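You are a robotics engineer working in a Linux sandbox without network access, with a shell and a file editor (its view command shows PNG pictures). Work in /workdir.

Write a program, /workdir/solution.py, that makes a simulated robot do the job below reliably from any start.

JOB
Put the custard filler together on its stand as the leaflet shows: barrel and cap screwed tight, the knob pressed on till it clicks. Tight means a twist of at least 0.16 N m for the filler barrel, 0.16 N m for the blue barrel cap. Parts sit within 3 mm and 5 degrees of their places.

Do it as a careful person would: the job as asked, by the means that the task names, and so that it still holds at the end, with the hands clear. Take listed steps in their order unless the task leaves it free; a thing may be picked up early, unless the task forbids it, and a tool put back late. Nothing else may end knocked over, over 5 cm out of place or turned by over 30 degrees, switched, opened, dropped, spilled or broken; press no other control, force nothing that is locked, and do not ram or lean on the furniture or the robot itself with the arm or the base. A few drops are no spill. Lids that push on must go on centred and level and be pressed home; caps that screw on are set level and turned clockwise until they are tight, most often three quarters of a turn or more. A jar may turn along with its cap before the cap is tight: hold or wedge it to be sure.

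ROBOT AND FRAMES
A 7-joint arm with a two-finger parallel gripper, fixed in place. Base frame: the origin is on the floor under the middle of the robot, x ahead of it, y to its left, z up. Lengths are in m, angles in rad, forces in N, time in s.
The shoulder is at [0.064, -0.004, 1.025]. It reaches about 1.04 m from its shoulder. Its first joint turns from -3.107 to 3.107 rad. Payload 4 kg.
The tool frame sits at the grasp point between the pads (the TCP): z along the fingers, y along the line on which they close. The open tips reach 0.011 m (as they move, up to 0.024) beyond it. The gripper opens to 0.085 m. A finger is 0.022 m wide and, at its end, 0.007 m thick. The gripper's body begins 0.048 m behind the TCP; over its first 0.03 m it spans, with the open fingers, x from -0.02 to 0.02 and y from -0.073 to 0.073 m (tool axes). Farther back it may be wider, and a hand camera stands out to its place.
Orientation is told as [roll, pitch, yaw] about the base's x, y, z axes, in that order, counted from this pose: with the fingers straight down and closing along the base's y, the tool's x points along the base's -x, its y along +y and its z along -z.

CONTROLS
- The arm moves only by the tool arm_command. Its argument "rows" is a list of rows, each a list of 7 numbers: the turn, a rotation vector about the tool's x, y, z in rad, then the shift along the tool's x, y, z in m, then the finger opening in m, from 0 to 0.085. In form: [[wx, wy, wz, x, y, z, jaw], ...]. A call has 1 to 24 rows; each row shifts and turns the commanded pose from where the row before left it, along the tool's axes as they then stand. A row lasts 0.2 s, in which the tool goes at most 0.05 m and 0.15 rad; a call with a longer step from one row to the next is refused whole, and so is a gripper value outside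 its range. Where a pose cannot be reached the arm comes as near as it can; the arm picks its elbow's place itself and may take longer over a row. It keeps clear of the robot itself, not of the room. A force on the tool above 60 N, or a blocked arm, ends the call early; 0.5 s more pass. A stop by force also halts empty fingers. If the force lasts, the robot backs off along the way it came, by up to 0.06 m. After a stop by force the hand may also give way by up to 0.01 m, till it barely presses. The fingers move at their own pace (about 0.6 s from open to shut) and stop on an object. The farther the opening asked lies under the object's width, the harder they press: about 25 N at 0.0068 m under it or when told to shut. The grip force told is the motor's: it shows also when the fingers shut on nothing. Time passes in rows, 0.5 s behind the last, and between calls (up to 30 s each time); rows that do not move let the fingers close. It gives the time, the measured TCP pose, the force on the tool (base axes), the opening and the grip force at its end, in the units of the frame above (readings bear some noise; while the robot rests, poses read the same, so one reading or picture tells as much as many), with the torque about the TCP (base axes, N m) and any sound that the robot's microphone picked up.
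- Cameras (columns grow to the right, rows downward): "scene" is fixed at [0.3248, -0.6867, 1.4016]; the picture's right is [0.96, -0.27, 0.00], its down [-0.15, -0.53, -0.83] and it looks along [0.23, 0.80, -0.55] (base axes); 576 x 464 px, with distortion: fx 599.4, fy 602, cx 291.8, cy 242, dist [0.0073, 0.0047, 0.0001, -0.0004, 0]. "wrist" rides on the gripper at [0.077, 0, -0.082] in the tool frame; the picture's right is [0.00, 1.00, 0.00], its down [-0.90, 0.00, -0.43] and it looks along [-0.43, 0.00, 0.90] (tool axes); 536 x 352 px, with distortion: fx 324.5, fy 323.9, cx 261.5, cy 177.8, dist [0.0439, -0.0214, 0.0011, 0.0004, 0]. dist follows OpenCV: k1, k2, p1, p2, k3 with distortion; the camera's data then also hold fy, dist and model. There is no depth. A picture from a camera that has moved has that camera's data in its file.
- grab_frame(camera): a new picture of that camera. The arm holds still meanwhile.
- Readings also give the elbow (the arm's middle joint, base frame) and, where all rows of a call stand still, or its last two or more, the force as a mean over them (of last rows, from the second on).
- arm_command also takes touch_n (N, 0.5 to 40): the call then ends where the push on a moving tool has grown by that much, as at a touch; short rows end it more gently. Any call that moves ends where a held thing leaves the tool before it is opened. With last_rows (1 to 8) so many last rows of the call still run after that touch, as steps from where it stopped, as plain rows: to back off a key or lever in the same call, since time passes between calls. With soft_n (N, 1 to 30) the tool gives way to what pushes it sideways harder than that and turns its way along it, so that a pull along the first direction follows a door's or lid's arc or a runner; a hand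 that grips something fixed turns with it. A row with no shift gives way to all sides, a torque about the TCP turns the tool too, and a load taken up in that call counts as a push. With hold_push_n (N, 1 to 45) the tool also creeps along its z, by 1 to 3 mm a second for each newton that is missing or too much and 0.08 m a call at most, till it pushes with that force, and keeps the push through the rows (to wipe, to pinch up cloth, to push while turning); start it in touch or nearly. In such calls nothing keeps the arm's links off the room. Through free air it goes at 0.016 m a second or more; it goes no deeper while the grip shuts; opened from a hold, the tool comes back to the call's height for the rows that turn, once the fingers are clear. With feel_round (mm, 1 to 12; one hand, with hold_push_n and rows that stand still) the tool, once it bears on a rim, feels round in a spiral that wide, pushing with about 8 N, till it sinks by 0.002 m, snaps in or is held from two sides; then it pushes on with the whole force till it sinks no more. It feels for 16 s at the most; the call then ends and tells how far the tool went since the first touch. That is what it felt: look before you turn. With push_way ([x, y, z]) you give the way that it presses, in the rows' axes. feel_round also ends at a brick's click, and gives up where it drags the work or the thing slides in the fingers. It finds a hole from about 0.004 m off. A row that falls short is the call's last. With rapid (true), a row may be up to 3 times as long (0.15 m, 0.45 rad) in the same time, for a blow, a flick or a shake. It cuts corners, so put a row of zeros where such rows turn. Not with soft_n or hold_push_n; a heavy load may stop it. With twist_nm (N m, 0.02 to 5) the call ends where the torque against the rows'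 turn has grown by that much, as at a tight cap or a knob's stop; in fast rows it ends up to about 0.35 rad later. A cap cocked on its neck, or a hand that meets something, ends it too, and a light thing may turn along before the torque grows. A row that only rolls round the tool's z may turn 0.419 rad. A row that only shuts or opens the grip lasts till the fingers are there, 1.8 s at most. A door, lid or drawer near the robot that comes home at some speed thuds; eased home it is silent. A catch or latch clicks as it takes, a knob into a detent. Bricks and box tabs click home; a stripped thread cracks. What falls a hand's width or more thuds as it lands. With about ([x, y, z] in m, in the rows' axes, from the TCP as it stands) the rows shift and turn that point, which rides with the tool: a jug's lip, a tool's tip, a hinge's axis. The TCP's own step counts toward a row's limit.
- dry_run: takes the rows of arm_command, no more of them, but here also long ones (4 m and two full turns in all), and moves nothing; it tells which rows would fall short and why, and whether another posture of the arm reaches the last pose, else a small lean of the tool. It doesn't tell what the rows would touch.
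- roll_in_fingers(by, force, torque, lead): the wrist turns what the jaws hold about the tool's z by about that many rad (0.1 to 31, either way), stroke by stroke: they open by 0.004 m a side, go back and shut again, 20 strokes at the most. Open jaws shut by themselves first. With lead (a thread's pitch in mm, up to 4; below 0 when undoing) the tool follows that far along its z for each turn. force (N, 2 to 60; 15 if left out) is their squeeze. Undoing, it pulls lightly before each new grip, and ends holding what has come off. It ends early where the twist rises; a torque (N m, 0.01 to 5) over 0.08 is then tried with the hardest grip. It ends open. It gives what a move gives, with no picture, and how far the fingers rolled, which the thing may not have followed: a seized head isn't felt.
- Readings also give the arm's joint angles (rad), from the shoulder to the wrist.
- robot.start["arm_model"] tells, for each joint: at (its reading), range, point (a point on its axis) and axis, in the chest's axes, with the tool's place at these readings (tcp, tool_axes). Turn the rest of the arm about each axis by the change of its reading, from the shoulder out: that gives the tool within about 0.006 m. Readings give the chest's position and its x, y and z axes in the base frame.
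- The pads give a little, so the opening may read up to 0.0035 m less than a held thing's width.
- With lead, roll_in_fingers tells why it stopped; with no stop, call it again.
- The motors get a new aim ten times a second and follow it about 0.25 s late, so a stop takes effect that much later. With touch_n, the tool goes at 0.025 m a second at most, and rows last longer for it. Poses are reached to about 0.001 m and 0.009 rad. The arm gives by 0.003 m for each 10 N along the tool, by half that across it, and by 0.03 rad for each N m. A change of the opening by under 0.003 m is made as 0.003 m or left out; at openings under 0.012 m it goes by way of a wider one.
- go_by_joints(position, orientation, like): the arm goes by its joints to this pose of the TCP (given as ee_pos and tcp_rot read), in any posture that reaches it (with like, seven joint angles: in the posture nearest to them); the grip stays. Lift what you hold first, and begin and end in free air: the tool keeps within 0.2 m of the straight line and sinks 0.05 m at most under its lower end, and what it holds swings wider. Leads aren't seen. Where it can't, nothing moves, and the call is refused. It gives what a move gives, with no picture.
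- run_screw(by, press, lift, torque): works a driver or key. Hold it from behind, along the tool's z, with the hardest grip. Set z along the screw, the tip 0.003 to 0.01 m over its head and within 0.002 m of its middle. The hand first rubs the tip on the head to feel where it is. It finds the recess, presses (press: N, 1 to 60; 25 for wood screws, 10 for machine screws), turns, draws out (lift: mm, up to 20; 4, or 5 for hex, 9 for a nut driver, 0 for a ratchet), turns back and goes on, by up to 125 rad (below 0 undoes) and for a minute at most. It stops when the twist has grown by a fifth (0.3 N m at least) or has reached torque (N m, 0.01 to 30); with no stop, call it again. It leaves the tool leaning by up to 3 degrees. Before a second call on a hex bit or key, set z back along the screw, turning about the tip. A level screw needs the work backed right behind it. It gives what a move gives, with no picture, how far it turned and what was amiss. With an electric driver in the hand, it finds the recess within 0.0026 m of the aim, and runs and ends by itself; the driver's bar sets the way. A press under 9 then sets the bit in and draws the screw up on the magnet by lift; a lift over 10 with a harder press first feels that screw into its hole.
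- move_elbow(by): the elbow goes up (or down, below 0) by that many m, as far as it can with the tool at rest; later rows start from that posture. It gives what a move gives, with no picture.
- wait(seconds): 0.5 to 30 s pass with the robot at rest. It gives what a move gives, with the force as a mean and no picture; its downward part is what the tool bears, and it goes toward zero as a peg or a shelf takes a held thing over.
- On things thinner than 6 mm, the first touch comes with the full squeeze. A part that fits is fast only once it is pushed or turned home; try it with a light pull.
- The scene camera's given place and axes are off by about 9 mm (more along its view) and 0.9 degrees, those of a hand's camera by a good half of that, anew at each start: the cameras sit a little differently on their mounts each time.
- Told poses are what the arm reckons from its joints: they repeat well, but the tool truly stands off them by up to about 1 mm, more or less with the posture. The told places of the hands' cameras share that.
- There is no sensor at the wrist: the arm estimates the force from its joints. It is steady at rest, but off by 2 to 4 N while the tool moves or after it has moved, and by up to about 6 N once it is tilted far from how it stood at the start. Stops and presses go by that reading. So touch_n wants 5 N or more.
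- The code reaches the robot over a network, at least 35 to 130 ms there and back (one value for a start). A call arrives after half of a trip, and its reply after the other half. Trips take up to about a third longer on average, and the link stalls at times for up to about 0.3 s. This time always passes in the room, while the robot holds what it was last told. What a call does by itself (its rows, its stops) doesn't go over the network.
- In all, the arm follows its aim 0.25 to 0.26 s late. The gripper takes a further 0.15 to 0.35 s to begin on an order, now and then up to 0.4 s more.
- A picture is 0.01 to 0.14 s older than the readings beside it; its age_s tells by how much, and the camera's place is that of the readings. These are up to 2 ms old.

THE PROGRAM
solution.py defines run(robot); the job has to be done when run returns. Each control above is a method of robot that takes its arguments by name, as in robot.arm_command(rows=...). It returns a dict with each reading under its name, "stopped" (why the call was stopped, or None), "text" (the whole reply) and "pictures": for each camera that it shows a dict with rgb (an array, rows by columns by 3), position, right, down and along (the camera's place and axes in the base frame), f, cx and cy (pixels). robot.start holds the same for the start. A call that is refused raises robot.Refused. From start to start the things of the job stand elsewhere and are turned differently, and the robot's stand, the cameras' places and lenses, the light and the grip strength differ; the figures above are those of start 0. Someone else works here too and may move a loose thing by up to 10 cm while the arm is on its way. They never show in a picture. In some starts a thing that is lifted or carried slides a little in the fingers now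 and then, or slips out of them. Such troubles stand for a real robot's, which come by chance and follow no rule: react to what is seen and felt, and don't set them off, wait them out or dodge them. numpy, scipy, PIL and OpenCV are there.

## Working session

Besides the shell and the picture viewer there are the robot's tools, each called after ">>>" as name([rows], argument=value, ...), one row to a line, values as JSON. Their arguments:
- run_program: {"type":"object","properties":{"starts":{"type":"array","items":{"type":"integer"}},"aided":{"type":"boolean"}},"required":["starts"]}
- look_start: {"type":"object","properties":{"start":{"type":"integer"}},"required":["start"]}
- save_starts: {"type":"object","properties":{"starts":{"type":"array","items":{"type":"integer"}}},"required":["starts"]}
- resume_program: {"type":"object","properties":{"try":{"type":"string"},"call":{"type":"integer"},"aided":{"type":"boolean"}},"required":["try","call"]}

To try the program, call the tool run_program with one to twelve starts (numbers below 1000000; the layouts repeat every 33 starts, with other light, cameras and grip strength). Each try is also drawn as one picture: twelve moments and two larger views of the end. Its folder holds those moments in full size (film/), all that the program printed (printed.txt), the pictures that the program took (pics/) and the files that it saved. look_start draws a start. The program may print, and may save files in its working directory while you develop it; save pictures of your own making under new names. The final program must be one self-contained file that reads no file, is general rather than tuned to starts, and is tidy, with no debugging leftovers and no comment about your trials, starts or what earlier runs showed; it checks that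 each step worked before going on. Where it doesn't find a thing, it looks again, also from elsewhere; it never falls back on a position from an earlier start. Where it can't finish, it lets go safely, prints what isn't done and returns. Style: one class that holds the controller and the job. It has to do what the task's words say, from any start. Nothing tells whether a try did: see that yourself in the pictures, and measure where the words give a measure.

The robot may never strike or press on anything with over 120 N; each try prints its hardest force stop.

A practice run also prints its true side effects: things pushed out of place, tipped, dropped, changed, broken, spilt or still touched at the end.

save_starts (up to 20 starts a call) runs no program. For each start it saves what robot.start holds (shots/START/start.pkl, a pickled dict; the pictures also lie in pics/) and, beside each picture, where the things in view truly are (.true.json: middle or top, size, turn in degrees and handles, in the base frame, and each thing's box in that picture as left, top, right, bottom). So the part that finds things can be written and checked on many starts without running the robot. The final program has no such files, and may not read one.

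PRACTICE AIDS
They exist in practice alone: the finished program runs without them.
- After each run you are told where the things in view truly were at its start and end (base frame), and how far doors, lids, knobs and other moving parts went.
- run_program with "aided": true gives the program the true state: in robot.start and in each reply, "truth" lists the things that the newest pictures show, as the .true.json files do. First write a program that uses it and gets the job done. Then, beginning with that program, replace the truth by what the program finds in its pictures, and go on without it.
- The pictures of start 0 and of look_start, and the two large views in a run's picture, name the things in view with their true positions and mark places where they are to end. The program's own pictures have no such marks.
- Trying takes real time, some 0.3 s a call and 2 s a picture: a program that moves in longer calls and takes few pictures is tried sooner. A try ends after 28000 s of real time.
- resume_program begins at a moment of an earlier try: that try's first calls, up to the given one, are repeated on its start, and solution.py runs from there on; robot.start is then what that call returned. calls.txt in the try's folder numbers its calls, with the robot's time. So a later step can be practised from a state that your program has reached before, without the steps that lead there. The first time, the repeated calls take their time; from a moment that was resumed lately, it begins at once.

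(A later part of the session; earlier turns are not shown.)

```bash
cd /workdir; cat src/e_ctl.py src/f_see.py
```

```text
class Filler:
    """The arm's controller and the job. A step that goes wrong raises RuntimeError."""

    def __init__(self, robot):
        self.robot = robot
        self.reading = robot.start
        arm = robot.start["arm_model"]
        self.arm = SimpleNamespace(
            origin=np.array(robot.start["chest position"]), at=np.array(arm["at"]),
            points=np.array(arm["point"]), axes=unit(arm["axis"]), range=np.array(arm["range"]),
            tcp=np.array(arm["tcp"]), tool=np.array(arm["tool_axes"]).T)
        self.aim = self.hand        # the commanded pose
        self.jaw = OPEN             # the commanded opening
        self.mount = np.zeros(6)    # how the camera sits off its told place
        self.yellow = None          # the board's colour in this light
        self.board = None           # frames: origin on the floor, and rotation
        self.stand = None
        self.parts = {}             # poses of the parts that are not in the hand
        self.not_at = {name: [] for name in PARTS}      # places where they were sought in vain
        self.handled = set()        # the parts that have been picked up
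        self.offered = set()        # the parts that have been brought over the stand
        self.fitted = []            # the parts that are home
        self.clicked = False
        self.held = None            # the part in the hand, and its pose there
        self.grip = None
        self.rng = np.random.default_rng(0)

    # ------------------------------------------------------------ moving

    @property
    def hand(self):
        """The measured pose of the hand."""
        rotation = Rotation.from_euler("xyz", self.reading["tcp_rot"]).as_matrix()
        return np.array(self.reading["ee_pos"]), rotation @ np.diag([-1.0, 1.0, -1.0])

    def note(self, reading):
        """Takes in a reply, and notices when the held part is gone."""
        self.reading = reading
        if reading["stopped"]:
            self.aim = self.hand
        if self.held and not self.gripping(self.held):
            name, self.held = self.held, None
            raise RuntimeError(f"the {name} slipped out of the fingers")

    def gripping(self, name):
        return abs(self.reading["opening"] - PARTS[name].width + 0.0005) < 0.0045 and (
            self.reading["grip_force"] > 8)

    def move(self, goal, step=0.04, **guard):
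        """Goes straight to the pose; tells whether it got there."""
        poses = poses_between(self.aim, goal, step, 0.13)
        for first in range(0, len(poses), 24):
            leg = poses[first:first + 24]
            rows = rows_through(self.aim, leg, self.jaw)
            self.aim = leg[-1]
            self.note(self.robot.arm_command(rows=rows, **guard))
            shift, twist = self.hand[0] - leg[-1][0], turn_of(self.hand[1] @ leg[-1][1].T)
            if self.reading["stopped"] or np.linalg.norm(shift) > 0.006 or np.linalg.norm(twist) > 0.04:
                self.aim = self.hand
                return False
            if not guard:
                self.aim = self.aim[0] + 0.4 * shift, turn(0.4 * twist) @ self.aim[1]
        return True

    def feel_to(self, goal, step=0.004, force=8):
        """Goes to the pose unless something is in the way; tells how far it fell short."""
        for _ in range(4):
            before = self.hand[0]
            if self.move(goal, step, touch_n=force):
                break
            if np.linalg.norm(self.hand[0] - before) < 0.0015:
                break
        return np.linalg.norm(goal[0] - self.hand[0])

    def swing_to(self, goal):
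        """Goes by the joints, into the elbow-up posture; tells whether it got there."""
        posture = arm_posture(self.arm, goal)
        if posture is None:
            return False
        angles = Rotation.from_matrix(goal[1] @ np.diag([-1.0, 1.0, -1.0])).as_euler("xyz")
        try:
            reading = self.robot.go_by_joints(position=goal[0].tolist(), like=posture.tolist(),
                                              orientation=angles.tolist())
        except self.robot.Refused:
            return False
        self.aim = goal
        self.note(reading)
        arrived = not reading["stopped"] and np.linalg.norm(self.hand[0] - goal[0]) < 0.005
        self.aim = goal if arrived else self.hand
        return arrived

    def command(self, rows, **options):
        """Runs rows whose outcome is left to the arm's feel."""
        self.jaw = rows[-1][6]
        self.note(self.robot.arm_command(rows=np.array(rows, float).tolist(), **options))
        self.aim = self.hand

    def set_jaw(self, opening):
        self.jaw = float(np.clip(opening, 0, OPEN))
        self.note(self.robot.arm_command(rows=[[0.0] * 6 + [self.jaw]]))

    def rest(self, seconds=0.5):
        self.note(self.robot.wait(seconds=seconds))

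    # ------------------------------------------------------------ keeping clear

    @property
    def neck(self):
        return self.stand[0] + UP * (NECK_TOP - shape("neck").height), UP

    def place_of(self, name, home=True):
        """A part's pose on the stand: where it is home, or where it first rests."""
        return self.stand[0] + UP * (NECK_TOP + (PARTS[name].home if home else PARTS[name].rests)), UP

    def solids(self, but=None):
        """The poses of all round things on the table."""
        poses = {"holder": (from_frame(self.board, HOLDER_PLACE), UP), "neck": self.neck, **self.parts}
        return {name: pose for name, pose in poses.items() if name != but}

    def floor_gap(self, points):
        """How high the lowest of the points is over the table and the board."""
        points = points[points[:, 2] < points[:, 2].min() + 0.01]
        return min(points[:, 2].min() - TABLE_TOP,
                   box_distance(in_frame(self.board, points), BOARD_BOX).min())

    def thing_gaps(self, points, but=None):
        """How far each point is from what stands on the table, up to 0.05 m."""
        x, y, z = in_frame(self.board, points).T
        face = (LEAFLET_FOOT - x) * np.cos(LEAFLET_LEAN) + (z - TABLE_TOP) * np.sin(LEAFLET_LEAN)
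        gaps = np.minimum(np.max([face, np.abs(y) - LEAFLET_HALF_WIDTH, z - LEAFLET_TOP], 0),
                          np.maximum(BACK_CLUTTER[0][0] - x, z - BACK_CLUTTER[1][2]))
        gaps = np.minimum(gaps, 0.05)
        near = np.flatnonzero(np.sum((points - self.stand[0] - 0.82 * UP) ** 2, 1) < 0.15 ** 2)
        for box in STAND_BOXES:
            gaps[near] = np.minimum(gaps[near], box_distance(in_frame(self.stand, points[near]), box))
        for name, pose in self.solids(but).items():
            reach = np.hypot(shape(name).radius, shape(name).height / 2) + 0.05
            near = np.flatnonzero(np.sum((points - middle(name, pose)) ** 2, 1) < reach ** 2)
            gaps[near] = np.minimum(gaps[near], part_distance(points[near], name, pose))
        return gaps

    def free_air(self, pose, opening=OPEN):
        """How far the hand, with what it holds, is from everything at this pose."""
        points = hand_points(round((PARTS[self.held].width if self.held else opening) / MM))
        if self.held:
            points = np.vstack([points, part_points(self.held, self.grip)])
        points = from_frame(pose, points)
        return min(self.floor_gap(points), self.thing_gaps(points).min())

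    def reachable(self, pose):
        return arm_posture(self.arm, pose) is not None

    def routes(self, goal, opening, margin):
        """Ways to the pose, the lowest first: up, across, perhaps by way of nearer in, and down."""
        ends = []
        for pose in (self.aim, goal):
            lifted = [(lift, shifted(pose, UP * lift)) for lift in (0, 0.02, 0.05, 0.09, 0.14, 0.2, 0.27)]
            ends.append([(lift, end) for lift, end in lifted if self.free_air(end, opening) > margin
                         and (lift == 0 or self.reachable(end))])
        options = []
        for (up, first), (down, last) in itertools.product(*ends):
            options.append((up + down, [first, last]))
            centre = (first[0] + last[0]) / 2
            for z in (max(first[0][2], last[0][2]), 1.12):
                inner = np.r_[unit(centre[:2]) * min(0.45, np.linalg.norm(centre[:2]) - 0.08), z]
                options.append((up + down + z - 0.7,
                                [first, (inner, hand_down(np.arctan2(inner[1], inner[0]))), last]))
        for _, corners in sorted(options, key=lambda option: option[0]):
            poses = [pose for a, b in zip(corners, corners[1:]) for pose in poses_between(a, b, 0.025, 0.15)]
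            order = self.rng.permutation(len(poses))
            if (all(self.free_air(poses[k], opening) > margin for k in order)
                    and all(self.reachable(pose) for pose in poses[1:-1:3])):
                yield corners + [goal]

    def travel(self, goal, opening=OPEN):
        """Goes to the pose clear of everything; empty fingers take the opening on the way."""
        for margin in (0.022, 0.01):
            for corners in itertools.islice(self.routes(goal, opening, margin), 4):
                poses = [pose for a, b in zip([self.aim] + corners, corners)
                         for pose in poses_between(a, b, 0.15, 0.7)][:24]
                if "fall short" in self.robot.dry_run(rows=rows_through(self.aim, poses, self.jaw))["text"]:
                    continue
                for last, corner in zip([self.aim] + corners, corners):
                    if not all(map(np.allclose, last, corner)) and not self.move(corner):
                        raise RuntimeError("the arm was held up on its way")
                    if not self.held and self.jaw != opening:
                        self.set_jaw(opening)
                return True
        return False

    def back_off(self):
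        """Draws the hand up, leaning it outward where the arm needs that to get so high."""
        outward = np.arctan2(self.aim[0][1], self.aim[0][0])
        for lean in (0.0, 0.12, 0.24, 0.36):
            goal = (self.aim[0] + 0.05 * way_up(self.aim[1]),
                    hand_down(outward, lean) @ hand_down(outward).T @ self.aim[1])
            if self.reachable(goal):
                return self.move(goal, 0.012)
        return self.move(shifted(self.aim, 0.05 * way_up(self.aim[1])), 0.012)

    def go_home(self):
        """Gets clear of the work, and takes up the elbow-up posture."""
        if self.free_air(self.aim) < 0.03:
            self.back_off()
        if not self.travel(HOME):
            inward = -unit(self.aim[0] * [1, 1, 0])
            self.move(shifted(self.aim, 0.08 * inward + UP * max(0, 1.12 - self.aim[0][2])), 0.02)
        self.swing_to(HOME)

    # ------------------------------------------------------------ seeing

    def look(self):
        """An undistorted picture of the hand camera, taken at rest."""
        self.rest()
        picture = self.robot.grab_frame(camera="wrist")["pictures"]["wrist"]
        return self.make_view(picture, self.hand, self.reading["opening"])

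    def make_view(self, picture, hand, opening):
        focal = np.array([picture["f"], picture.get("fy", picture["f"])])
        centre = np.array([picture["cx"], picture["cy"]])
        matrix = np.vstack([np.c_[np.diag(focal), centre], [0, 0, 1]])
        maps = cv2.initUndistortRectifyMap(matrix, np.array(picture.get("dist", np.zeros(5))), None,
                                           matrix, picture["rgb"].shape[1::-1], cv2.CV_32FC1)
        rgb = cv2.remap(picture["rgb"], *maps, cv2.INTER_CUBIC, borderMode=cv2.BORDER_REPLICATE)
        axes = turn(turn_of(np.c_[picture["right"], picture["down"], picture["along"]]))
        smooth = cv2.GaussianBlur(16 * np.sqrt(rgb.astype(np.float32)), (0, 0), 0.7)
        view = SimpleNamespace(rgb=rgb, smooth=smooth, focal=focal, centre=centre, hand=hand,
                               opening=opening, paints=None, told_axes=axes,
                               told_position=np.array(picture["position"]))
        self.seat_camera(view)
        return view

    def seat_camera(self, view):
        view.axes = view.told_axes @ turn(self.mount[:3])
        view.position = view.told_position + view.told_axes @ self.mount[3:]
        view.fingers = np.zeros(view.rgb.shape[:2], np.uint8)
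        for box in finger_boxes(view.opening):
            blot(view.fingers, view, from_frame(view.hand, list(itertools.product(*zip(*box)))))

    def look_round(self, target, headings, distance, name=None):
        """Pictures of a place, with the camera about these angles round from its far side."""
        outward = np.arctan2(target[1], target[0])
        if wrap(swing_and_heading(self.aim)[1] - outward) * headings[0] < 0:
            headings = headings[::-1]
        views = []
        for heading in headings:
            choices = itertools.product((0, 0.3, -0.3, 0.6, -0.6), (0, 0.2, 0.4, 0.6), (1, 1.2, 1.45))
            for aside, lean, farther in sorted(choices, key=lambda c: abs(c[0]) + c[1] + 2 * c[2]):
                rotation = (hand_down(outward, lean) @ hand_down(outward).T
                            @ hand_down(outward + heading + aside))
                pose = pose_to_see(target, distance * farther, rotation)
                ray = np.linspace(target, from_frame(pose, CAMERA_PLACE), 40)[5:]
                if (self.thing_gaps(ray, name).min() > 0.008 and self.free_air(pose) > 0.025
                        and self.reachable(pose) and self.travel(pose)):
                    views.append(self.look())
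                    break
        if not views:
            raise RuntimeError("no place to look from")
        return views

    def likely_places(self, name, views, near, radius):
        """Where the part's paint shows, each place with the heights at which it could rest there."""
        for view in views:
            if view.paints is None:
                view.paints = paint_maps(view, self.yellow)
        ticks = np.arange(-0.34, 0.165, 0.004), np.arange(-0.62, 0.58, 0.004), [0.0]
        local = np.stack(np.meshgrid(*ticks), -1)[:, :, 0]
        grid = from_frame(self.board, local)
        allowed = (local[..., 0] < LEAFLET_FOOT - 0.008) | (np.abs(local[..., 1]) > 0.23)
        if near is not None:
            allowed &= np.linalg.norm((grid - near)[..., :2], axis=-1) < radius
        for place in self.not_at[name]:
            allowed &= np.linalg.norm((grid - place)[..., :2], axis=-1) > 0.03
        for other, pose in self.parts.items():
            if other != name and other not in self.fitted:
                allowed &= part_distance(grid + UP * middle(other, pose)[2], other, pose) > 0
        on_stand = box_distance(in_frame(self.stand, grid) + UP * BOARD_TOP, STAND_BOXES[0]) < 0
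        places = [(place, (TABLE_TOP, BOARD_TOP)) for place in paint_peaks(
            name, views, grid, allowed & ~on_stand, (0.812, 0.825, 0.84, 0.855), 4 if near is None else 2)]
        if name in self.handled and (allowed & on_stand).any():
            rest = self.place_of(name, home=False)[0][2]
            places.append((self.stand[0], (rest, rest + 0.006, max(rest, self.stack_top))))
            for _, (_, _, top) in STAND_BOXES:
                places += [(place, (top,)) for place in paint_peaks(
                    name, views, grid, allowed & on_stand, (top + 0.008, top + 0.022), 1)]
        return places

    def search(self, name, views, near=None, radius=0.0):
        """Finds a part in any pose, anywhere or near a place; gives its pose and a score."""
        others, found = self.solids(name), []
        for place, floors in self.likely_places(name, views, near, radius):

            def prior(feet, axes, low=min(floors) - 0.004, high=max(floors) + 0.006):
                lowest = lowest_height(name, feet, axes)
                centres = feet + axes * shape(name).height / 2
                merit = 0.02 * (axes[:, 2] > 0.8) - 4 * np.abs(lowest - np.clip(lowest, low, high))
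                for other, pose in others.items():
                    if other in PARTS and other not in self.fitted:
                        merit -= 0.3 * (np.linalg.norm(centres - middle(other, pose), axis=1) < 0.02)
                return merit - 4 * np.maximum(low - centres[:, 2], 0)

            pixels = [project(view, place + UP * (floors[-1] + 0.017))[0] for view in views]
            useful = [view for view, pixel in zip(views, pixels) if on_picture(view, pixel, 12)
                      and not view.fingers[int(pixel[1]), int(pixel[0])]][:5]
            if useful:
                guesses = guess_poses(name, place, floors, self.rng)
                found += [(score, (pose, useful, prior)) for score, pose
                          in evolve_poses(name, *guesses, useful, prior, self.rng)]
        if not found:
            return None, 0.0
        (foot, axis), useful, prior = max(found, key=lambda entry: entry[0])[1]
        guesses = jostled(name, foot[None], axis[None], 1500, 0.006, self.rng)
        found += [(score, (pose, useful, prior)) for score, pose
                  in evolve_poses(name, *guesses, useful, prior, self.rng)]
        found.sort(key=lambda entry: -entry[0])
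        candidates = [candidate for score, candidate in found[:7] if score > found[0][0] - 0.15]
        pose, useful, prior = candidates[0]
        if near is not None and name in self.parts:
            candidates.append((self.parts[name], useful, prior))
        if pose[1][2] > 0.8:
            upright = middle(name, pose) - UP * shape(name).height / 2, UP
            candidates.append((fit_part(name, upright, useful, others, (4, 3), ANY_WAY)[0], useful, prior))
        return best_fit(name, candidates, others)

    def levelled(self, name, pose, views):
        """The pose made exactly upright, where the part stands flat on the board or the table."""
        if pose[1][2] < np.cos(0.1):
            return pose
        upright = middle(name, pose) - UP * shape(name).height / 2, UP
        upright = fit_part(name, upright, views, self.solids(name), (2, 1.5), ANY_WAY)[0]
        floor = BOARD_TOP if self.floor_gap(upright[0][None] + UP * 0.004) < 0.008 else TABLE_TOP
        if abs(upright[0][2] - floor) > 0.0025:
            return pose
        return np.r_[upright[0][:2], floor], UP

    def survey(self, twist=0.0):
        """Pictures of the whole board and the table round it, from many sides."""
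        views = []
        for aside, heading, lean in ((0, 2.4, 0.2), (0.22, 1.3, 0.35), (0.27, 0, 0.3), (0, 0, 0.55),
                                     (-0.3, 0, 0.3), (-0.25, -1.3, 0.35), (0, -2.4, 0.2)):
            target = from_frame(self.board, [-0.02, aside, 0.81])
            for nearer in (0, 0.04, 0.08, 0.12):
                pose = pose_to_see(target - nearer * unit(target * [1, 1, 0]), 0.38,
                                   hand_down(heading + twist, lean))
                if self.reachable(pose) and self.free_air(pose) > 0.025 and self.travel(pose):
                    views.append(self.look())
                    break
        return views

    def find_board(self):
        """Finds the board from high up, looking farther round while it is not seen well."""
        views = []
        for x, y in ((0.62, 0), (0.58, 0.25), (0.58, -0.25), (0.45, 0), (0.4, 0.45), (0.4, -0.45)):
            self.move(pose_to_see(np.array([x, y, 0.81]), 0.5, hand_down(np.arctan2(y, x), 0.44)))
            views.append(self.look())
            self.board, fit = find_rectangle(views, (np.array([0.6, 0, 0]), np.eye(3)), 0.6,
                                             BOARD_BOX[1][:2], True)
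            if fit > 0.7:
                break
        if fit < 0.45:
            raise RuntimeError("the board is not to be seen")
        self.stand = self.board
        return views

    def find_stand(self, views):
        """Finds the stand exactly, by the top of what is on it, looking closer if that is not
        clear. Parts that no longer show in their places count as loose again."""
        if self.settle_stand(views, (8, 6, 4, 3, 2, 1.5)) > 0.55 or self.held:
            return
        views = self.look_round(self.stand[0] + UP * self.stack_top, (2.1, 0.7, -0.7, -2.1), 0.19)
        while self.settle_stand(views, (8, 5, 3, 2, 1.5)) < SEEN:
            if not self.fitted or self.fitted[-1] in SCREWED:
                raise RuntimeError("the stand is not to be seen")
            del self.parts[self.fitted.pop()]

    @property
    def stack_top(self):
        return max([NECK_TOP] + [self.place_of(name)[0][2] + shape(name).height for name in self.fitted])

    def settle_stand(self, views, reaches, trust=1.0):
        """Corrects the stand's place by the top of what is on it; tells how well that fits."""
        name = self.fitted[-1] if self.fitted else "neck"
        expected = self.place_of(name) if self.fitted else self.neck
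        others = {other: self.place_of(other) for other in self.fitted[:-1]}
        pose, support = fit_part(name, expected, views, others, reaches, LEVEL)
        self.shift_stand(trust * (support > SEEN) * (pose[0] - expected[0]))
        return support

    def shift_stand(self, shift):
        self.stand = shifted(self.stand, shift * [1, 1, 0])
        self.parts.update({name: self.place_of(name) for name in self.fitted})

    def get_bearings(self):
        """Finds the board and calibrates the camera; gives the pictures that it took."""
        if not self.swing_to(HOME):
            self.move(HOME)
        views = self.find_board()
        for twist in (0.0, 0.35, -0.35):
            views += self.survey(twist)
            mount = calibrate(views)
            if mount is not None:
                break
        else:
            raise RuntimeError("the camera could not be calibrated")
        self.mount = mount
        for view in views:
            self.seat_camera(view)
        self.yellow = np.median(np.vstack([view.rgb[board_pixels(view.rgb)] for view in views]), 0)
        return views

    def take_stock(self):
        """Finds the board, the stand and all loose parts."""
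        first = self.yellow is None
        views = self.get_bearings() if first else self.survey(self.rng.uniform(-0.3, 0.3))
        if len(views) < 3:
            raise RuntimeError("no place to look from")
        for view in views if self.held else ():
            blot(view.fingers, view, part_points(self.held, to_base(view.hand, self.grip)))
        self.board = find_rectangle(views, self.board, 0.45, BOARD_BOX[1][:2], True)[0]
        self.stand = find_rectangle(views, self.board, 0.3, STAND_BOXES[0][1][:2], False)[0]
        self.parts = {name: self.place_of(name) for name in self.fitted}
        for name in ("cap", "strainer", "collar", "barrel", "nozzle", "knob", "piston"):
            if name not in self.fitted and name != self.held:
                pose, score = self.search(name, views)
                if score > FOUND - 0.1:
                    self.parts[name] = pose
        self.find_stand(views)

    def locate(self, name):
        """Finds a loose part exactly from close by, and with it the parts next to it."""
        if name not in self.parts:
            self.not_at[name] = []
            raise RuntimeError(f"the {name} is not to be seen")
        place = middle(name, self.parts[name])
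        views = self.look_round(place, (1.9, 0, -1.9), 0.17 + shape(name).height / 2, name)
        pose, score = self.search(name, views, place, 0.03 + shape(name).height / 2)
        if score < FOUND or np.linalg.norm(middle(name, pose) - place) > 0.045:
            self.not_at[name].append(place)
            raise RuntimeError(f"the {name} is not where it seemed to be")
        self.parts[name], self.not_at[name] = self.levelled(name, pose, views), []
        for other in set(self.parts) - set(self.fitted) - {name}:
            there = middle(other, self.parts[other])
            if np.linalg.norm(there - place) < 0.09 + shape(other).height / 2:
                pose, score = self.search(other, views, there, 0.03 + shape(other).height / 2)
                if score > FOUND + 0.1:
                    self.parts[other] = pose

    def measure_grip(self, view):
        """Sees how the held part sits in the fingers; tells how far its foot has shifted.

        One picture shows depth poorly, so the part counts as unmoved unless it clearly has slid.
        """
        name, hand = self.held, view.hand
        expected = to_base(hand, self.grip)
        view.paints = paint_maps(view, self.yellow)
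        pinch = np.array([0, 0, 0.012])

        def prior(feet, axes):
            feet, axes = in_frame(hand, feet), axes @ hand[1]
            along = np.clip(np.sum((pinch - feet) * axes, 1), *PARTS[name].band)[:, None]
            nearest, tipped = feet + along * axes - pinch, axes - self.grip[1]
            slid = np.linalg.norm(feet + along * tipped - self.grip[0], axis=1)
            return (-20 * np.abs(nearest[:, 1]) - 0.5 * np.abs(axes[:, 1])
                    - 10 * np.maximum(np.linalg.norm(nearest, axis=1) - 0.018, 0)
                    - 2 * slid - 0.1 * np.linalg.norm(tipped, axis=1))

        size = self.rng.uniform(0, 1, (800, 1))
        turns = Rotation.from_rotvec(size * self.rng.normal(0, [0, 0.5, 0], (800, 3)))
        feet = turns.apply(self.grip[0] - pinch) + pinch + size * self.rng.normal(0, [0.006, 0, 0.01], (800, 3))
        guesses = from_frame(hand, feet), turns.apply(self.grip[1]) @ hand[1].T
        poses = [pose for _, pose in evolve_poses(name, *guesses, [view], prior, self.rng)]
        pose, score = best_fit(name, [(fit_part(name, pose, [view], {}, (6, 4))[0], [view], prior)
                                      for pose in poses + [expected]], {})
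        kept, support = fit_part(name, expected, [view], {}, (4, 3, 2, 1.5), hand[1].T[:2])
        shift = kept[0] - expected[0]
        self.dbg = (np.linalg.norm(shift), support, score_fit(name, kept, support, [view], prior), score)
        if np.linalg.norm(shift) < 0.002 and score_fit(name, kept, support, [view], prior) > score - 0.1:
            pose = shifted(expected, shift / 2)
        elif score < SEEN:
            return np.inf
        self.grip = to_hand(hand, pose)
        return np.linalg.norm(pose[0] - expected[0])
```

```bash
cd /workdir; cat src/g_plan.py src/h_job.py
```

```text
    # ------------------------------------------------------------ choosing grips

    def crowding(self, name, hand, lift, openings):
        """A cost for the hand being at a part, infinite if it won't fit, and the opening to use."""
        width, up = PARTS[name].width, way_up(hand[1])
        shut = from_frame(hand, hand_points(round(width / MM)))
        if self.floor_gap(shut) < 0.0012:
            return np.inf, None
        shut_gap = self.thing_gaps(shut, name).min()
        best = np.inf, None
        for rank, opening in enumerate(openings if shut_gap > 0.002 else ()):
            opening = min(width + opening, OPEN)
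            points = from_frame(hand, hand_points(round(opening / MM)))
            gap = shut_gap + 0.004
            for height in (0, 0.012, 0.028, 0.05):
                gap = min(gap, self.thing_gaps(points + height * up, name).min())
                if gap < 0.002:
                    break
            if gap > 0.002 and self.floor_gap(points) > 0.0012:
                best = min(best, (0.25 * rank + 1.5 * ramp(gap, 0.01, 0.002), opening))
            if gap > 0.01:
                break
        if best[1] and not (self.reachable(hand) and self.reachable(shifted(hand, UP * lift))):
            return np.inf, None
        return best

    def placings(self, name, grip, goals):
        """The hand's poses that bring a part, held so, to one of the goals; the easiest first."""
        lean, found = angle_between(grip[1], -UP), []
        for goal in goals:
            if not goal.on_stand or lean < PARTS[name].lean:
                positions, rotations = hands_on(grip, goal.pose)
                ahead = np.sum(unit(positions[:, :2]) * rotations[:, :2, 0], 1)
                costs = goal.cost + awkwardness(positions, rotations) + 0.15 * np.abs(ahead - 0.35)
                found += [(costs[k], goal, (positions[k], rotations[k]))
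                          for k in np.flatnonzero(np.isfinite(costs))]
        return sorted(found, key=lambda placing: placing[0])

    def best_placing(self, name, placings, limit=np.inf):
        """The cheapest of these for which there is room: cost, goal, hand's pose and opening."""
        best = limit, None, None, None
        for cost, goal, hand in placings[:60]:
            if cost >= best[0]:
                break
            slack = PARTS[name].drop if goal.on_stand else 0.0
            lift = self.stack_top - goal.pose[0][2] + 0.03 if goal.on_stand else 0.05
            extra, opening = self.crowding(name, shifted(hand, UP * slack), max(lift, 0.05), (0.016, 0.008))
            if cost + extra < best[0]:
                best = cost + extra, goal, hand, opening
        return best

    def choose_grip(self, name, goals):
        """The hand's pose and opening for picking a part up so that it can be brought to one of
        the goals; with no goals, for only gripping it. None if there is no way."""
        options, placings, placed = [], {}, {}
        for number, grip in enumerate(grips(name)):
            positions, rotations = hands_on(grip.pose, self.parts[name])
            costs = grip.cost + awkwardness(positions, rotations)
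            corners = np.array(list(itertools.product((-0.011, 0.011), (-1, 1), [0])))
            corners = corners * [1, PARTS[name].width / 2 + 0.007, 0] + UP * tip_reach(PARTS[name].width)
            costs[positions[:, 2] + np.min(rotations[:, 2] @ corners.T, 1) < TABLE_TOP + 0.001] = np.inf
            if np.isfinite(costs).any():
                placings[number] = self.placings(name, grip.pose, goals) if goals else [(0,)]
                if placings[number]:
                    options += [(costs[k] + placings[number][0][0], costs[k], number, (positions[k], rotations[k]))
                                for k in np.flatnonzero(np.isfinite(costs))]
        best = np.inf, None
        for least, cost, number, hand in sorted(options, key=lambda option: option[0])[:4000]:
            if least >= best[0] - 0.05:
                break
            if cost + placed.get(number, 0) >= best[0]:
                continue
            extra, opening = self.crowding(name, hand, 0.05, (0.022, 0.013, 0.007))
            if least + extra >= best[0]:
                continue
            if number not in placed:
                body = hand_points(round(PARTS[name].width / MM) + 7)
                if part_distance(body, name, grips(name)[number].pose).min() < 0.0025:
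                    placed[number] = np.inf
                else:
                    placed[number] = self.best_placing(name, placings[number])[0] if goals else 0
            if cost + extra + placed[number] < best[0]:
                best = cost + extra + placed[number], (hand, opening)
        return best[1]

    def stand_goal(self, name):
        return [SimpleNamespace(pose=self.place_of(name, home=False), cost=0.0, on_stand=True)]

    def board_goals(self, name, near, polar, away=None):
        """Free places on the board for a part with its axis at this angle from upright."""
        ticks = np.arange(-0.085, 0.07, 0.015), np.arange(-0.24, 0.245, 0.015), [BOARD_TOP + 0.012]
        spots = from_frame(self.board, np.stack(np.meshgrid(*ticks), -1).reshape(-1, 3))
        spread = max(shape(name).radius, shape(name).height / 2 * np.sin(polar))
        angles = np.linspace(0, 2 * np.pi, 12, False)
        ring = np.c_[np.cos(angles), np.sin(angles), np.zeros(12)] * spread
        room = self.thing_gaps(np.vstack([spots + step for step in ring] + [spots]), name).reshape(13, -1).min(0)
        costs = (1.5 * np.linalg.norm((spots - near)[:, :2], axis=1) + ramp(room, 0.05, 0.01)
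                 + 2 * np.maximum(np.linalg.norm(spots[:, :2], axis=1) - 0.62, 0)
                 + 0.4 * ramp(np.linalg.norm((spots - self.stand[0])[:, :2], axis=1), 0.18, 0.1))
        costs[room < 0.01] = np.inf
        if away is not None:
            costs[np.linalg.norm((spots - away)[:, :2], axis=1) < 0.11] = np.inf
        goals = []
        for _ in range(4):
            if np.isfinite(costs.min()):
                spot, cost = spots[costs.argmin()], costs.min()
                costs[np.linalg.norm(spots - spot, axis=1) < 0.045] = np.inf
                for aside in (0, 0.8, -0.8, 1.5, -1.5) if polar else (0,):
                    heading = np.arctan2(-spot[1], -spot[0]) + aside
                    axis = turn(UP * heading) @ [np.sin(polar), 0, np.cos(polar)]
                    foot = spot - axis * shape(name).height / 2
                    foot[2] += BOARD_TOP - lowest_height(name, foot[None], axis[None])[0]
                    goals.append(SimpleNamespace(pose=(foot, axis), cost=cost + 0.2 * abs(aside), on_stand=False))
        return goals

    # ------------------------------------------------------------ handling

    def reach_for(self, name, hand, opening):
        """Brings the open fingers round a part, after a last look that it is still there."""
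        if not self.travel(shifted(hand, 0.05 * way_up(hand[1])), opening):
            raise RuntimeError(f"no free way to the {name}")
        expected = self.parts[name]
        pose, support = fit_part(name, expected, [self.look()], self.solids(name), (3, 2, 1.5), LEVEL)
        shift = pose[0] - expected[0]
        if support < SEEN or np.linalg.norm(shift) > 0.003:
            raise RuntimeError(f"the {name} is no longer where it was")
        self.parts[name] = shifted(expected, shift / 2)
        if self.feel_to(shifted(hand, shift / 2)) > 0.003:
            raise RuntimeError(f"the fingers met something on their way to the {name}")

    def pick_up(self, name, hand, opening):
        self.reach_for(name, hand, opening)
        self.handled.add(name)
        self.set_jaw(PARTS[name].width - 0.009)
        self.rest()
        if not self.gripping(name):
            self.set_jaw(opening)
            raise RuntimeError(f"the fingers missed the {name}")
        foot, axis = to_hand(self.hand, self.parts.pop(name))
        touched = foot + axis * np.clip((UP * 0.015 - foot) @ axis, *PARTS[name].band)
        self.held, self.grip = name, (foot - [0, touched[1], 0], axis)
        self.move(shifted(self.aim, UP * 0.05), 0.012)

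    def let_go(self, opening):
        """Opens the fingers and draws them off the part."""
        name, self.held = self.held, None
        if name:
            self.parts[name] = to_base(self.hand, self.grip)
        self.set_jaw(opening)
        self.back_off()

    def holding_at(self, pose, like):
        """The hand's pose, turned about like this one, that has the held part at a pose."""
        rotation = turn(swing(like[1] @ self.grip[1], pose[1])) @ like[1]
        return pose[0] - rotation @ self.grip[0], rotation

    def bring(self, goals):
        """Carries the held part to just beside and over one of the goals, and sees there how it
        sits in the fingers. Gives the goal, the hand's pose at it, the opening and the picture."""
        name = self.held
        for attempt in range(4):
            _, goal, hand, opening = self.best_placing(name, self.placings(name, self.grip, goals))
            if goal is None:
                raise RuntimeError(f"the {name} cannot be put there as it is held")
            if goal.on_stand:
                back = -unit(np.cross(hand[1][:, 1], -UP) * [1, 1, 0])
                over = UP * (self.stack_top + 0.015 - goal.pose[0][2]) + 0.045 * back
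            else:
                over = UP * 0.03
            if not self.travel(shifted(hand, over + UP * 0.004 * attempt)):
                raise RuntimeError(f"no free way with the {name}")
            view = self.look()
            if self.measure_grip(view) < 0.004 or (attempt > 1 and not goal.on_stand):
                return goal, self.holding_at(goal.pose, hand), opening, view
        raise RuntimeError(f"it is not clear how the {name} sits in the fingers")

    def set_down(self, goals):
        """Stands or lays the held part on the board."""
        goal, hand, opening, _ = self.bring(goals)
        self.move(shifted(hand, UP * 0.015), 0.01)
        self.feel_to(shifted(hand, -UP * 0.003), 0.0015, 6)
        self.let_go(opening)

    def put_on(self):
        """Lowers the held part onto the stand till it rests, and lets go of it."""
        name = self.held
        self.offered.add(name)
        for _ in range(4):
            _, hand, opening, view = self.bring(self.stand_goal(name))
            before = self.stand[0]
            if (self.settle_stand([view], (5, 3, 2, 1.5), 0.5) < SEEN
                    or np.linalg.norm(self.stand[0] - before) > 0.0015):
                print("The stand is not as it was: looking for it again.")
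                self.take_stock()
                continue
            rest = self.place_of(name, home=False)
            hand = self.holding_at(rest, hand)
            over = shifted(hand, UP * (self.stack_top - rest[0][2] + 0.008))
            self.move(shifted(over, UP * 0.007), 0.015)
            self.move(over, 0.01)
            if self.lower_onto(name, hand):
                if name == "knob":
                    self.press_knob()
                self.let_go(opening)
                return
            self.move(shifted(over, UP * 0.007), 0.01)
        raise RuntimeError(f"the {name} does not go on")

    def lower_onto(self, name, hand):
        """Lowers the hand, feeling for the way in if the part catches; tells whether it got in."""
        for attempt in range(3):
            self.feel_to((np.r_[self.aim[0][:2], hand[0][2] - 0.007], self.aim[1]), 0.003, 7)
            if self.hand[0][2] - hand[0][2] < PARTS[name].caught:
                return True
            if attempt < 2:
                self.command([[0] * 6 + [self.jaw]] * 3, hold_push_n=8, feel_round=4,
                             push_way=(self.aim[1].T @ -UP).tolist())
        return False

    def press_knob(self):
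        """Pushes the knob down, in the fingers or under their tips, till it clicks."""
        for force in (28, 38):
            self.move(shifted(self.aim, -UP * 0.02), 0.0015, touch_n=force)
            self.clicked = self.clicked or any(word in self.reading["text"] for word in ("snap", "click"))
            if self.clicked:
                return

    def upright_over(self, height):
        """The hand's pose on the stand's axis, as upright as lets it get there from above."""
        outward = np.arctan2(self.stand[0][1], self.stand[0][0])
        for lean in (0.0, 0.1, 0.2, 0.3, 0.4):
            hand = self.stand[0] + UP * height, hand_down(outward, lean)
            if self.reachable(shifted(hand, UP * 0.055)):
                return hand
        raise RuntimeError("the stand is out of reach")

    def press_with_tips(self):
        """Presses the knob, where it rests on the rod, with the shut fingers."""
        self.parts["knob"] = self.place_of("knob", home=False)
        top = self.parts["knob"][0][2] + shape("knob").height
        hand = self.upright_over(top + tip_reach(0.012))
        if not self.travel(shifted(hand, UP * 0.03), 0.012):
            raise RuntimeError("no free way to the knob")
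        self.feel_to(shifted(hand, -UP * 0.002), 0.002)
        self.press_knob()
        self.back_off()

    def screw_down(self, name):
        """Turns a part that rests on its thread clockwise till it is tight, and gives the twist
        that it then stands. The hand pushes down meanwhile, so that the stand stays put."""
        width = PARTS[name].width
        grip_height = {"barrel": 0.076, "cap": 0.007}[name] + tip_reach(width)
        foot, home = self.parts[name][0][2], self.place_of(name)[0][2]
        self.reach_for(name, self.upright_over(foot + grip_height), width + 0.02)
        centre = self.parts[name][0] * [1, 1, 0]
        outward = np.arctan2(centre[1], centre[0])
        step, rows, shut, apart = 0.4, 11, width - 0.008, width + 0.014
        self.move((centre + UP * (foot + grip_height), hand_down(outward)), 0.01)
        self.command([[0, 0, -step, 0, 0, 0, apart]] * (rows // 2))
        start = hand_down(outward + step * (rows // 2))
        for _ in range(7):
            self.move((centre + UP * (foot + grip_height), start), 0.01)
            self.command([[0] * 6 + [shut]] + [[0, 0, step, 0, 0, 0, shut]] * rows
                         + [[0] * 6 + [apart]] + [[0, 0, -step, 0, 0, 0, apart]] * rows,
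                         hold_push_n=10, twist_nm=2 * TIGHT_NM)
            if self.reading["stopped"]:
                self.command([[0, 0, 0, 0, 0, -0.003, apart]])
                twist = self.try_twist(apart)
                if twist > 2 * TIGHT_NM:
                    break
                self.move((self.aim[0], start))
            foot = max(home, foot - rows * step / (2 * np.pi) * THREAD_PITCH)
        else:
            twist = 0.0
        self.parts[name] = centre + UP * home, UP
        self.let_go(width + 0.02)
        return twist

    def try_twist(self, apart):
        """Turns on slowly with the hardest grip, and gives the greatest twist felt at rest."""
        self.command([[0, 0, -0.1, 0, 0, 0, apart]] * 2 + [[0, 0, 0.025, 0, 0, 0, apart]] * 2
                     + [[0] * 6 + [apart]] * 2)
        idle, twist = self.reading["torque"][2], 0.0
        self.set_jaw(0)
        for _ in range(12):
            self.command([[0, 0, 0.016, 0, 0, 0, 0]] + [[0] * 7] * 2, hold_push_n=10)
            twist = max(twist, self.reading["torque"][2] - idle)
            if twist > 2.5 * TIGHT_NM:
                break
        self.command([[0, 0, 0, 0, 0, -0.003, apart]])
        return twist

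    # ------------------------------------------------------------ the job

    def height_on_stand(self, name, home):
        """Looks for a part on the stand; tells how far above home it sits, or None unless it
        sits level on the stand's axis."""
        self.parts[name] = expected = self.place_of(name, home)
        target = expected[0] + UP * max(shape(name).height / 2, shape(name).height - 0.03)
        views = self.look_round(target + UP * 0.02 * (name == "nozzle"), (1.5, -1.5), 0.2, name)
        others = self.solids(name)
        pose, support = max((fit_part(name, shifted(self.place_of(name), UP * above), views, others, (6, 4, 3, 2, 1.5))
                             for above in {0, 0.005, PARTS[name].rests - PARTS[name].home}),
                            key=lambda fit: fit[1])
        off = middle(name, pose) - middle(name, self.place_of(name))
        if support < SEEN + 0.1 or np.linalg.norm(off[:2]) > 0.005 or angle_between(pose[1], UP) > 0.07:
            return None
        self.shift_stand(off * (0.5 if name in ("nozzle", "strainer", "piston") else 1.0))
        self.parts[name] = shifted(self.place_of(name), UP * off[2])
        return off[2]

    def rests_on_stand(self, name):
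        """Whether a part is seen on the stand, between where it first rests and home."""
        before = self.parts.get(name)
        above = self.height_on_stand(name, home=False)
        if above is not None and -0.0025 < above < PARTS[name].rests - PARTS[name].home + 0.0025:
            return True
        del self.parts[name]
        self.parts.update({name: before} if before else {})
        return False

    def fetch(self, name):
        """Gets a part into the hand so that it can go on the stand, first turning it on the
        board, or clearing room round it, if need be."""
        for _ in range(5):
            self.locate(name)
            choice = self.choose_grip(name, self.stand_goal(name))
            if choice:
                return self.pick_up(name, *choice)
            if not self.shift_on_board(name):
                place = middle(name, self.parts[name])
                loose = [other for other in self.parts if other != name and other not in self.fitted]
                loose.sort(key=lambda other: part_distance(place[None], other, self.parts[other])[0])
                for other in loose[:2]:
                    self.locate(other)
                    if self.shift_on_board(other, away=place):
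                        break
                else:
                    break
        raise RuntimeError(f"no way to grip the {name}")

    def shift_on_board(self, name, away=None):
        """Stands a part on a free place, or else lays it down handier; tells whether it could."""
        near = middle(name, self.parts[name])
        for lying in (True,) if name == "nozzle" else (False, True):
            goals = self.board_goals(name, near, PARTS[name].lying * lying, away)
            choice = goals and self.choose_grip(name, goals)
            if choice:
                self.pick_up(name, *choice)
                self.set_down(goals)
                return True
        return False

    def fit_on(self, name):
        """One step of the leaflet."""
        if self.held or name not in self.offered or not self.rests_on_stand(name):
            if not self.held:
                self.fetch(name)
            self.put_on()
            if not self.rests_on_stand(name):
                raise RuntimeError(f"the {name} does not sit right on the stand")
        if name in SCREWED:
            twist = self.screw_down(name)
            if twist < 2 * TIGHT_NM:
                raise RuntimeError(f"the {name} is not tight")
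            above = self.height_on_stand(name, home=True)
            if above is None or abs(above) > 0.0025:
                raise RuntimeError(f"the {name} is stuck before it is screwed home")
            print(f"The {name} is tight: it stood a twist of {twist:.2f} N m.")
        if name == "knob" and not self.clicked:
            self.press_with_tips()
            if not (self.clicked and self.rests_on_stand(name)):
                raise RuntimeError("the knob has not clicked home")
        self.fitted.append(name)
        self.parts[name] = self.place_of(name)

    def free_hand(self):
        """Puts down what the hand holds, and gets clear of the work."""
        if self.held:
            name, near = self.held, self.aim[0]
            polars = [PARTS[name].lying] + [0.0] * (name != "nozzle")
            goals = [goal for polar in polars for goal in self.board_goals(name, near, polar)]
            if self.best_placing(name, self.placings(name, self.grip, goals))[1] is None:
                goals = self.board_goals(name, near, angle_between(self.grip[1], -UP))
            self.set_down(goals)
        elif self.reading["grip_force"] > 5:
            self.set_jaw(self.reading["opening"] + 0.014)
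        if self.board:
            self.go_home()

    def run(self, unsure=True):
        """Does the job, taking stock anew after each setback."""
        setbacks = 0
        while len(self.fitted) < len(PARTS) and setbacks < MOST_SETBACKS:
            try:
                if unsure:
                    self.free_hand()
                    self.take_stock()
                unsure = False
                self.fit_on(list(PARTS)[len(self.fitted)])
            except (RuntimeError, self.robot.Refused) as trouble:
                print(f"Setback: {trouble}.")
                self.aim, unsure, setbacks = self.hand, True, setbacks + 1
        for _ in range(3):
            try:
                self.free_hand()
                break
            except (RuntimeError, self.robot.Refused) as trouble:
                print(f"Setback: {trouble}.")
                self.aim = self.hand
        missing = [name for name in PARTS if name not in self.fitted]
        print(f"Not done: {', '.join(missing)}." if missing else "The filler is put together.")


def run(robot):
    Filler(robot).run()
```

```bash
cd /workdir; cat dev.py off.py t13.py
```

```text
import sys, pickle, time, traceback, numpy as np
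import filler
from filler import *
np.set_printoptions(precision=3,suppress=True,linewidth=200)
NAMES={'brass nozzle':'nozzle','green strainer':'strainer','filler barrel':'barrel','piston rod':'piston','blue barrel cap':'cap','red stop collar':'collar','black push knob':'knob'}
INV={v:k for k,v in NAMES.items()}
class Spy:
    """logs every call and keeps the pictures"""
    def __init__(s,robot):
        s._r=robot; s.start=robot.start; s.Refused=robot.Refused; s.shots=[]; s.last=robot.start; s.n=0; s.tag=''; s.truth={t['name']:t for t in robot.start.get('truth',[])}
        s.f=open('calls.log','w')
    def __getattr__(s,name):
        fn=getattr(s._r,name)
        def call(**kw):
            r=fn(**kw); s.n+=1
            for t in r.get('truth',[]): s.truth[t['name']]=t
            if name=='grab_frame':
                pic=dict(r['pictures'][kw['camera']]); pic['png']=cv2.imencode('.png',pic.pop('rgb'))[1]
                s.shots.append(dict(pic=pic,reading={k:s.last[k] for k in('ee_pos','tcp_rot','opening','time_s')},truth=r.get('truth'),tag=s.tag,cam=kw['camera'],n=s.n))
                s.f.write(f'{s.n} shot {len(s.shots)-1} {s.tag}\n')
            elif name=='dry_run':
                if 'short' in r['text']: s.f.write(f'{s.n} dry {r["text"][:300]}\n'); print('   dry short',s.n,r['text'][:120].replace('\n',' '))
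            else:
                s.last=r
                std=('time_s','ee_pos','tcp_rot','force','mean force','torque','opening','grip_force','joint angles','elbow','joints allow','chest','stops so far')
                extra=[l for l in r['text'].split('\n') if not l.startswith(std)]
                k={a:(len(b) if a=='rows' else b) for a,b in kw.items() if a not in('like','orientation','position','push_way')}
                s.f.write(f"{s.n} {name[:4]} {k} t={r['time_s']} p={r['ee_pos']} r={r['tcp_rot']} F={r['force']} T={r['torque']} o={r['opening']} g={r['grip_force']} {' | '.join(extra)}\n")
                if any(w in r['text'] for w in('heard','limit','left the tool','out of reach','blocked')) or 'feel_round' in kw: print('   !',s.n,' | '.join(extra)[:200])
            s.f.flush(); return r
        return call
    def save(s,**kw):
        pickle.dump(dict(start=s.start,shots=s.shots,**kw),open('shots.pkl','wb'))
FITS=[]
_fit=filler.fit_part
def fit(name,pose,*a,**k):
    p,s=_fit(name,pose,*a,**k); FITS.append(f"{name[:3]} d{((middle(name,p)-middle(name,pose))*1000).round(1)} {np.degrees(angle_between(p[1],pose[1])):.1f}d s{s:.2f}"); return p,s
filler.fit_part=fit
class Dev(Filler):
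    events=[]
    def err(s,n,pose=None):
        t=s.robot.truth.get(INV[n]); pose=pose or s.parts.get(n)
        if pose is None: return f'{n[:3]} NONE'
        if t is None: return f'{n[:3]} at {middle(n,pose)} {np.degrees(angle_between(pose[1],UP)):.0f}'
        e=np.linalg.norm(middle(n,pose)-t['centre'])*1000; a=np.degrees(angle_between(pose[1],UP)); dt=a-t['tilt']
        if n=='collar': dt=min(a,180-a)-min(t['tilt'],180-t['tilt'])
        return f"{n[:3]} {e:.1f}mm,{dt:.0f}d"+(' !!' if e>3 or abs(dt)>6 else '')
    def say(s,*a): print(f"{s.robot.n} t{s.reading['time_s']:.0f}",*a)
    def look(s):
        v=super().look(); v.shot=len(s.robot.shots)-1; return v
    states={}
    def snap(s,label):
        import copy; s.states[s.robot.n]=(label,copy.deepcopy({k:v for k,v in s.__dict__.items() if k not in('robot','reading')}))
    def fit_on(s,name): s.snap('fit_on '+name); s.say('=====',name); super().fit_on(name)
    def put_on(s): s.snap('put_on'); s.robot.tag='put'; super().put_on()
    def screw_down(s,name): s.snap('screw'); r=super().screw_down(name); s.say('screwed',r); return r
    def try_twist(s,*a): n=s.robot.n; r=super().try_twist(*a); s.say('  twist %.2f'%r,s.robot.n-n,'calls'); return r
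    def free_hand(s): s.snap('free_hand'); s.say('free hand',s.held); super().free_hand()
    def take_stock(s):
        s.snap('take_stock'); s.robot.tag='survey'; super().take_stock(); t=s.robot.truth.get('filler stand')
        s.say('found',', '.join(s.err(n) for n in PARTS if n not in s.fitted),'board',s.board[0][:2],np.degrees(turn_of(s.board[1])[2]).round(),np.degrees(turn_of(s.stand[1])[2]).round(),'stand',s.stand[0][:2])
    def search(s,name,views,near=None,*a,**k):
        state=dict(name=name,shots=[v.shot for v in views],near=near,a=a,k=k,parts=dict(s.parts),fitted=list(s.fitted),stand=s.stand,board=s.board,truth=s.robot.truth.get(INV[name]))
        t=time.time(); r=super().search(name,views,near,*a,**k); state['result']=r; s.events.append(state)
        if near is not None: s.say('  search',s.err(name,r[0]) if r[0] else 'none','%.2f'%r[1],FITS[-1][-5:],'%.1fs'%(time.time()-t),len(views))
        return r
    def locate(s,name):
        s.robot.tag='locate '+name; super().locate(name); s.say('located',s.err(name))
    def choose_grip(s,name,goals,*a):
        t=time.time(); r=super().choose_grip(name,goals,*a)
        if r: g=to_hand(r[0],s.parts[name]); s.say('grip',name,'goals',len(goals or []),f"lean {np.degrees(np.arctan2(g[1][0],-g[1][2])):.0f} tilt {np.degrees(angle_between(r[0][1][:,2],-UP)):.0f} head {np.degrees(swing_and_heading(r[0])[1]):.0f} foot {g[0]*1000} open {r[1]*1000:.0f} {time.time()-t:.1f}s")
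        else: s.say('NO grip',name,len(goals or []),f'{time.time()-t:.1f}s')
        return r
    def reach_for(s,name,*a):
        s.robot.tag='reach '+name
        try: super().reach_for(name,*a)
        finally: s.say('  reach',FITS[-1])
    def measure_grip(s,view):
        k=len(FITS); before=s.grip; r=super().measure_grip(view); s.robot.shots[view.shot].update(tag='held '+s.held,grip=before); s.say('  held',FITS[k:k+1],'%.1f'%(r*1000),s.err(s.held,to_base(view.hand,s.grip))); return r
    def settle_stand(s,*a):
        r=super().settle_stand(*a); t=s.robot.truth.get('filler stand'); s.say('  stand',FITS[-1],((s.stand[0]-(t['centre'] if t else 0))[:2]*1000).round(1)); return r
    def lower_onto(s,name,hand):
        n=s.robot.n; r=super().lower_onto(name,hand); s.say('  lower',name,r,((s.hand[0]-hand[0])*1000).round(1),s.robot.n-n,'calls'); return r
    def height_on_stand(s,name,home):
        s.robot.tag='check '+name; k=len(FITS); r=super().height_on_stand(name,home); t=s.robot.truth.get(INV[name]); s.say('check',name,r and round(r*1000,1),FITS[k:],t and (t['centre'],t['tilt'])); return r
def main(robot,resume=None,action=None):
    sys.stdout=open('log.txt','w',buffering=1); t=time.time()
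    r=Spy(robot)
    if resume:
        D=pickle.load(open(f'/workdir/runs/{resume[0]}/shots.pkl','rb')); r.start=dict(D['start']); r.start.update({k:v for k,v in robot.start.items() if k!='arm_model'}); r.n=resume[1]; r.truth={**D['truth'],**r.truth}
    c=Dev(r)
    try:
        if resume:
            label=''
            if resume[1] in D.get('states',{}): label,state=D['states'][resume[1]]; c.__dict__.update(state)
            if 'opening' not in robot.start: c.reading=r.wait(seconds=0.5)
            if action: action(c,D)
            else: c.run(label in('free_hand','take_stock'))
        else: c.run()
    except Exception: traceback.print_exc(file=sys.stdout)
    print('real %.0f s, cpu %.0f s'%(time.time()-t,time.process_time()))
    r.save(truth=r.truth,mount=c.mount,yellow=c.yellow,events=c.events,states=c.states)
import filler
from filler import *
import pickle,glob,time,os,sys
np.set_printoptions(precision=4,suppress=True,linewidth=200)
NAMES={'brass nozzle':'nozzle','green strainer':'strainer','filler barrel':'barrel','piston rod':'piston','blue barrel cap':'cap','red stop collar':'collar','black push knob':'knob'}
def load(run,recal=False):
    D=pickle.load(open(run+'/shots.pkl','rb')); c=Filler(SimpleNamespace(start=D['start'])); V=[]
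    for s in D['shots']:
        if s['cam']!='wrist': continue
        if 'png' in s['pic']: s['pic']['rgb']=cv2.imdecode(s['pic']['png'],1)
        c.reading=s['reading']; v=c.make_view(s['pic'],c.hand,s['reading']['opening']); v.tag=s['tag']; v.truth=s['truth']; v.n=s.get('n'); V.append(v)
    if 'mount' in D and not recal: c.mount=D['mount']
    elif os.path.exists(run+'/mount.npy') and not recal: c.mount=np.load(run+'/mount.npy')
    else:
        c.mount=calibrate([v for v in V if v.tag=='survey']); np.save(run+'/mount.npy',c.mount)
    for v in V: c.seat_camera(v)
    return c,V,D
def crop(v,centre,half=0.04,size=400,draw=(),gamma=0.8):
    uv,d=project(v,np.array(centre)); h=half/d*v.focal[0]; k=size/(2*h)
    M=np.array([[k,0,size/2-k*uv[0]],[0,k,size/2-k*uv[1]]])
    im=cv2.warpAffine((255*(v.rgb[:,:,::-1]/255.)**gamma).astype(np.uint8),M,(size,size),flags=cv2.INTER_CUBIC)
    for name,pose in draw:
        P,T=outline(name,pose,v.position,0.002); P=P[in_sight(v,P,{})]
        for q in project(v,P)[0]@M[:,:2].T+M[:,2]: cv2.circle(im,(int(q[0]*16),int(q[1]*16)),14,(255,0,255) if name!='collar' else (0,255,0),-1,cv2.LINE_AA,4)
    return im
def sheet(ims,n,name='v/a.png'):
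    ims=list(ims)
    while len(ims)%n: ims.append(ims[0]*0)
    cv2.imwrite(name,np.vstack([np.hstack(ims[i:i+n]) for i in range(0,len(ims),n)]))
import pickle,sys
D=pickle.load(open(f'runs/{sys.argv[1]}/shots.pkl','rb')); last=None
for i,s in enumerate(D['shots']):
    for t in s['truth'] or []:
        if sys.argv[2] in t['name'] and (sys.argv[2]!='barrel' or 'cap' not in t['name']):
            k=(t['centre'],t['tilt'])
            if k!=last: print(i,s['n'],s['reading']['time_s'],s['tag'],k)
            last=k
```

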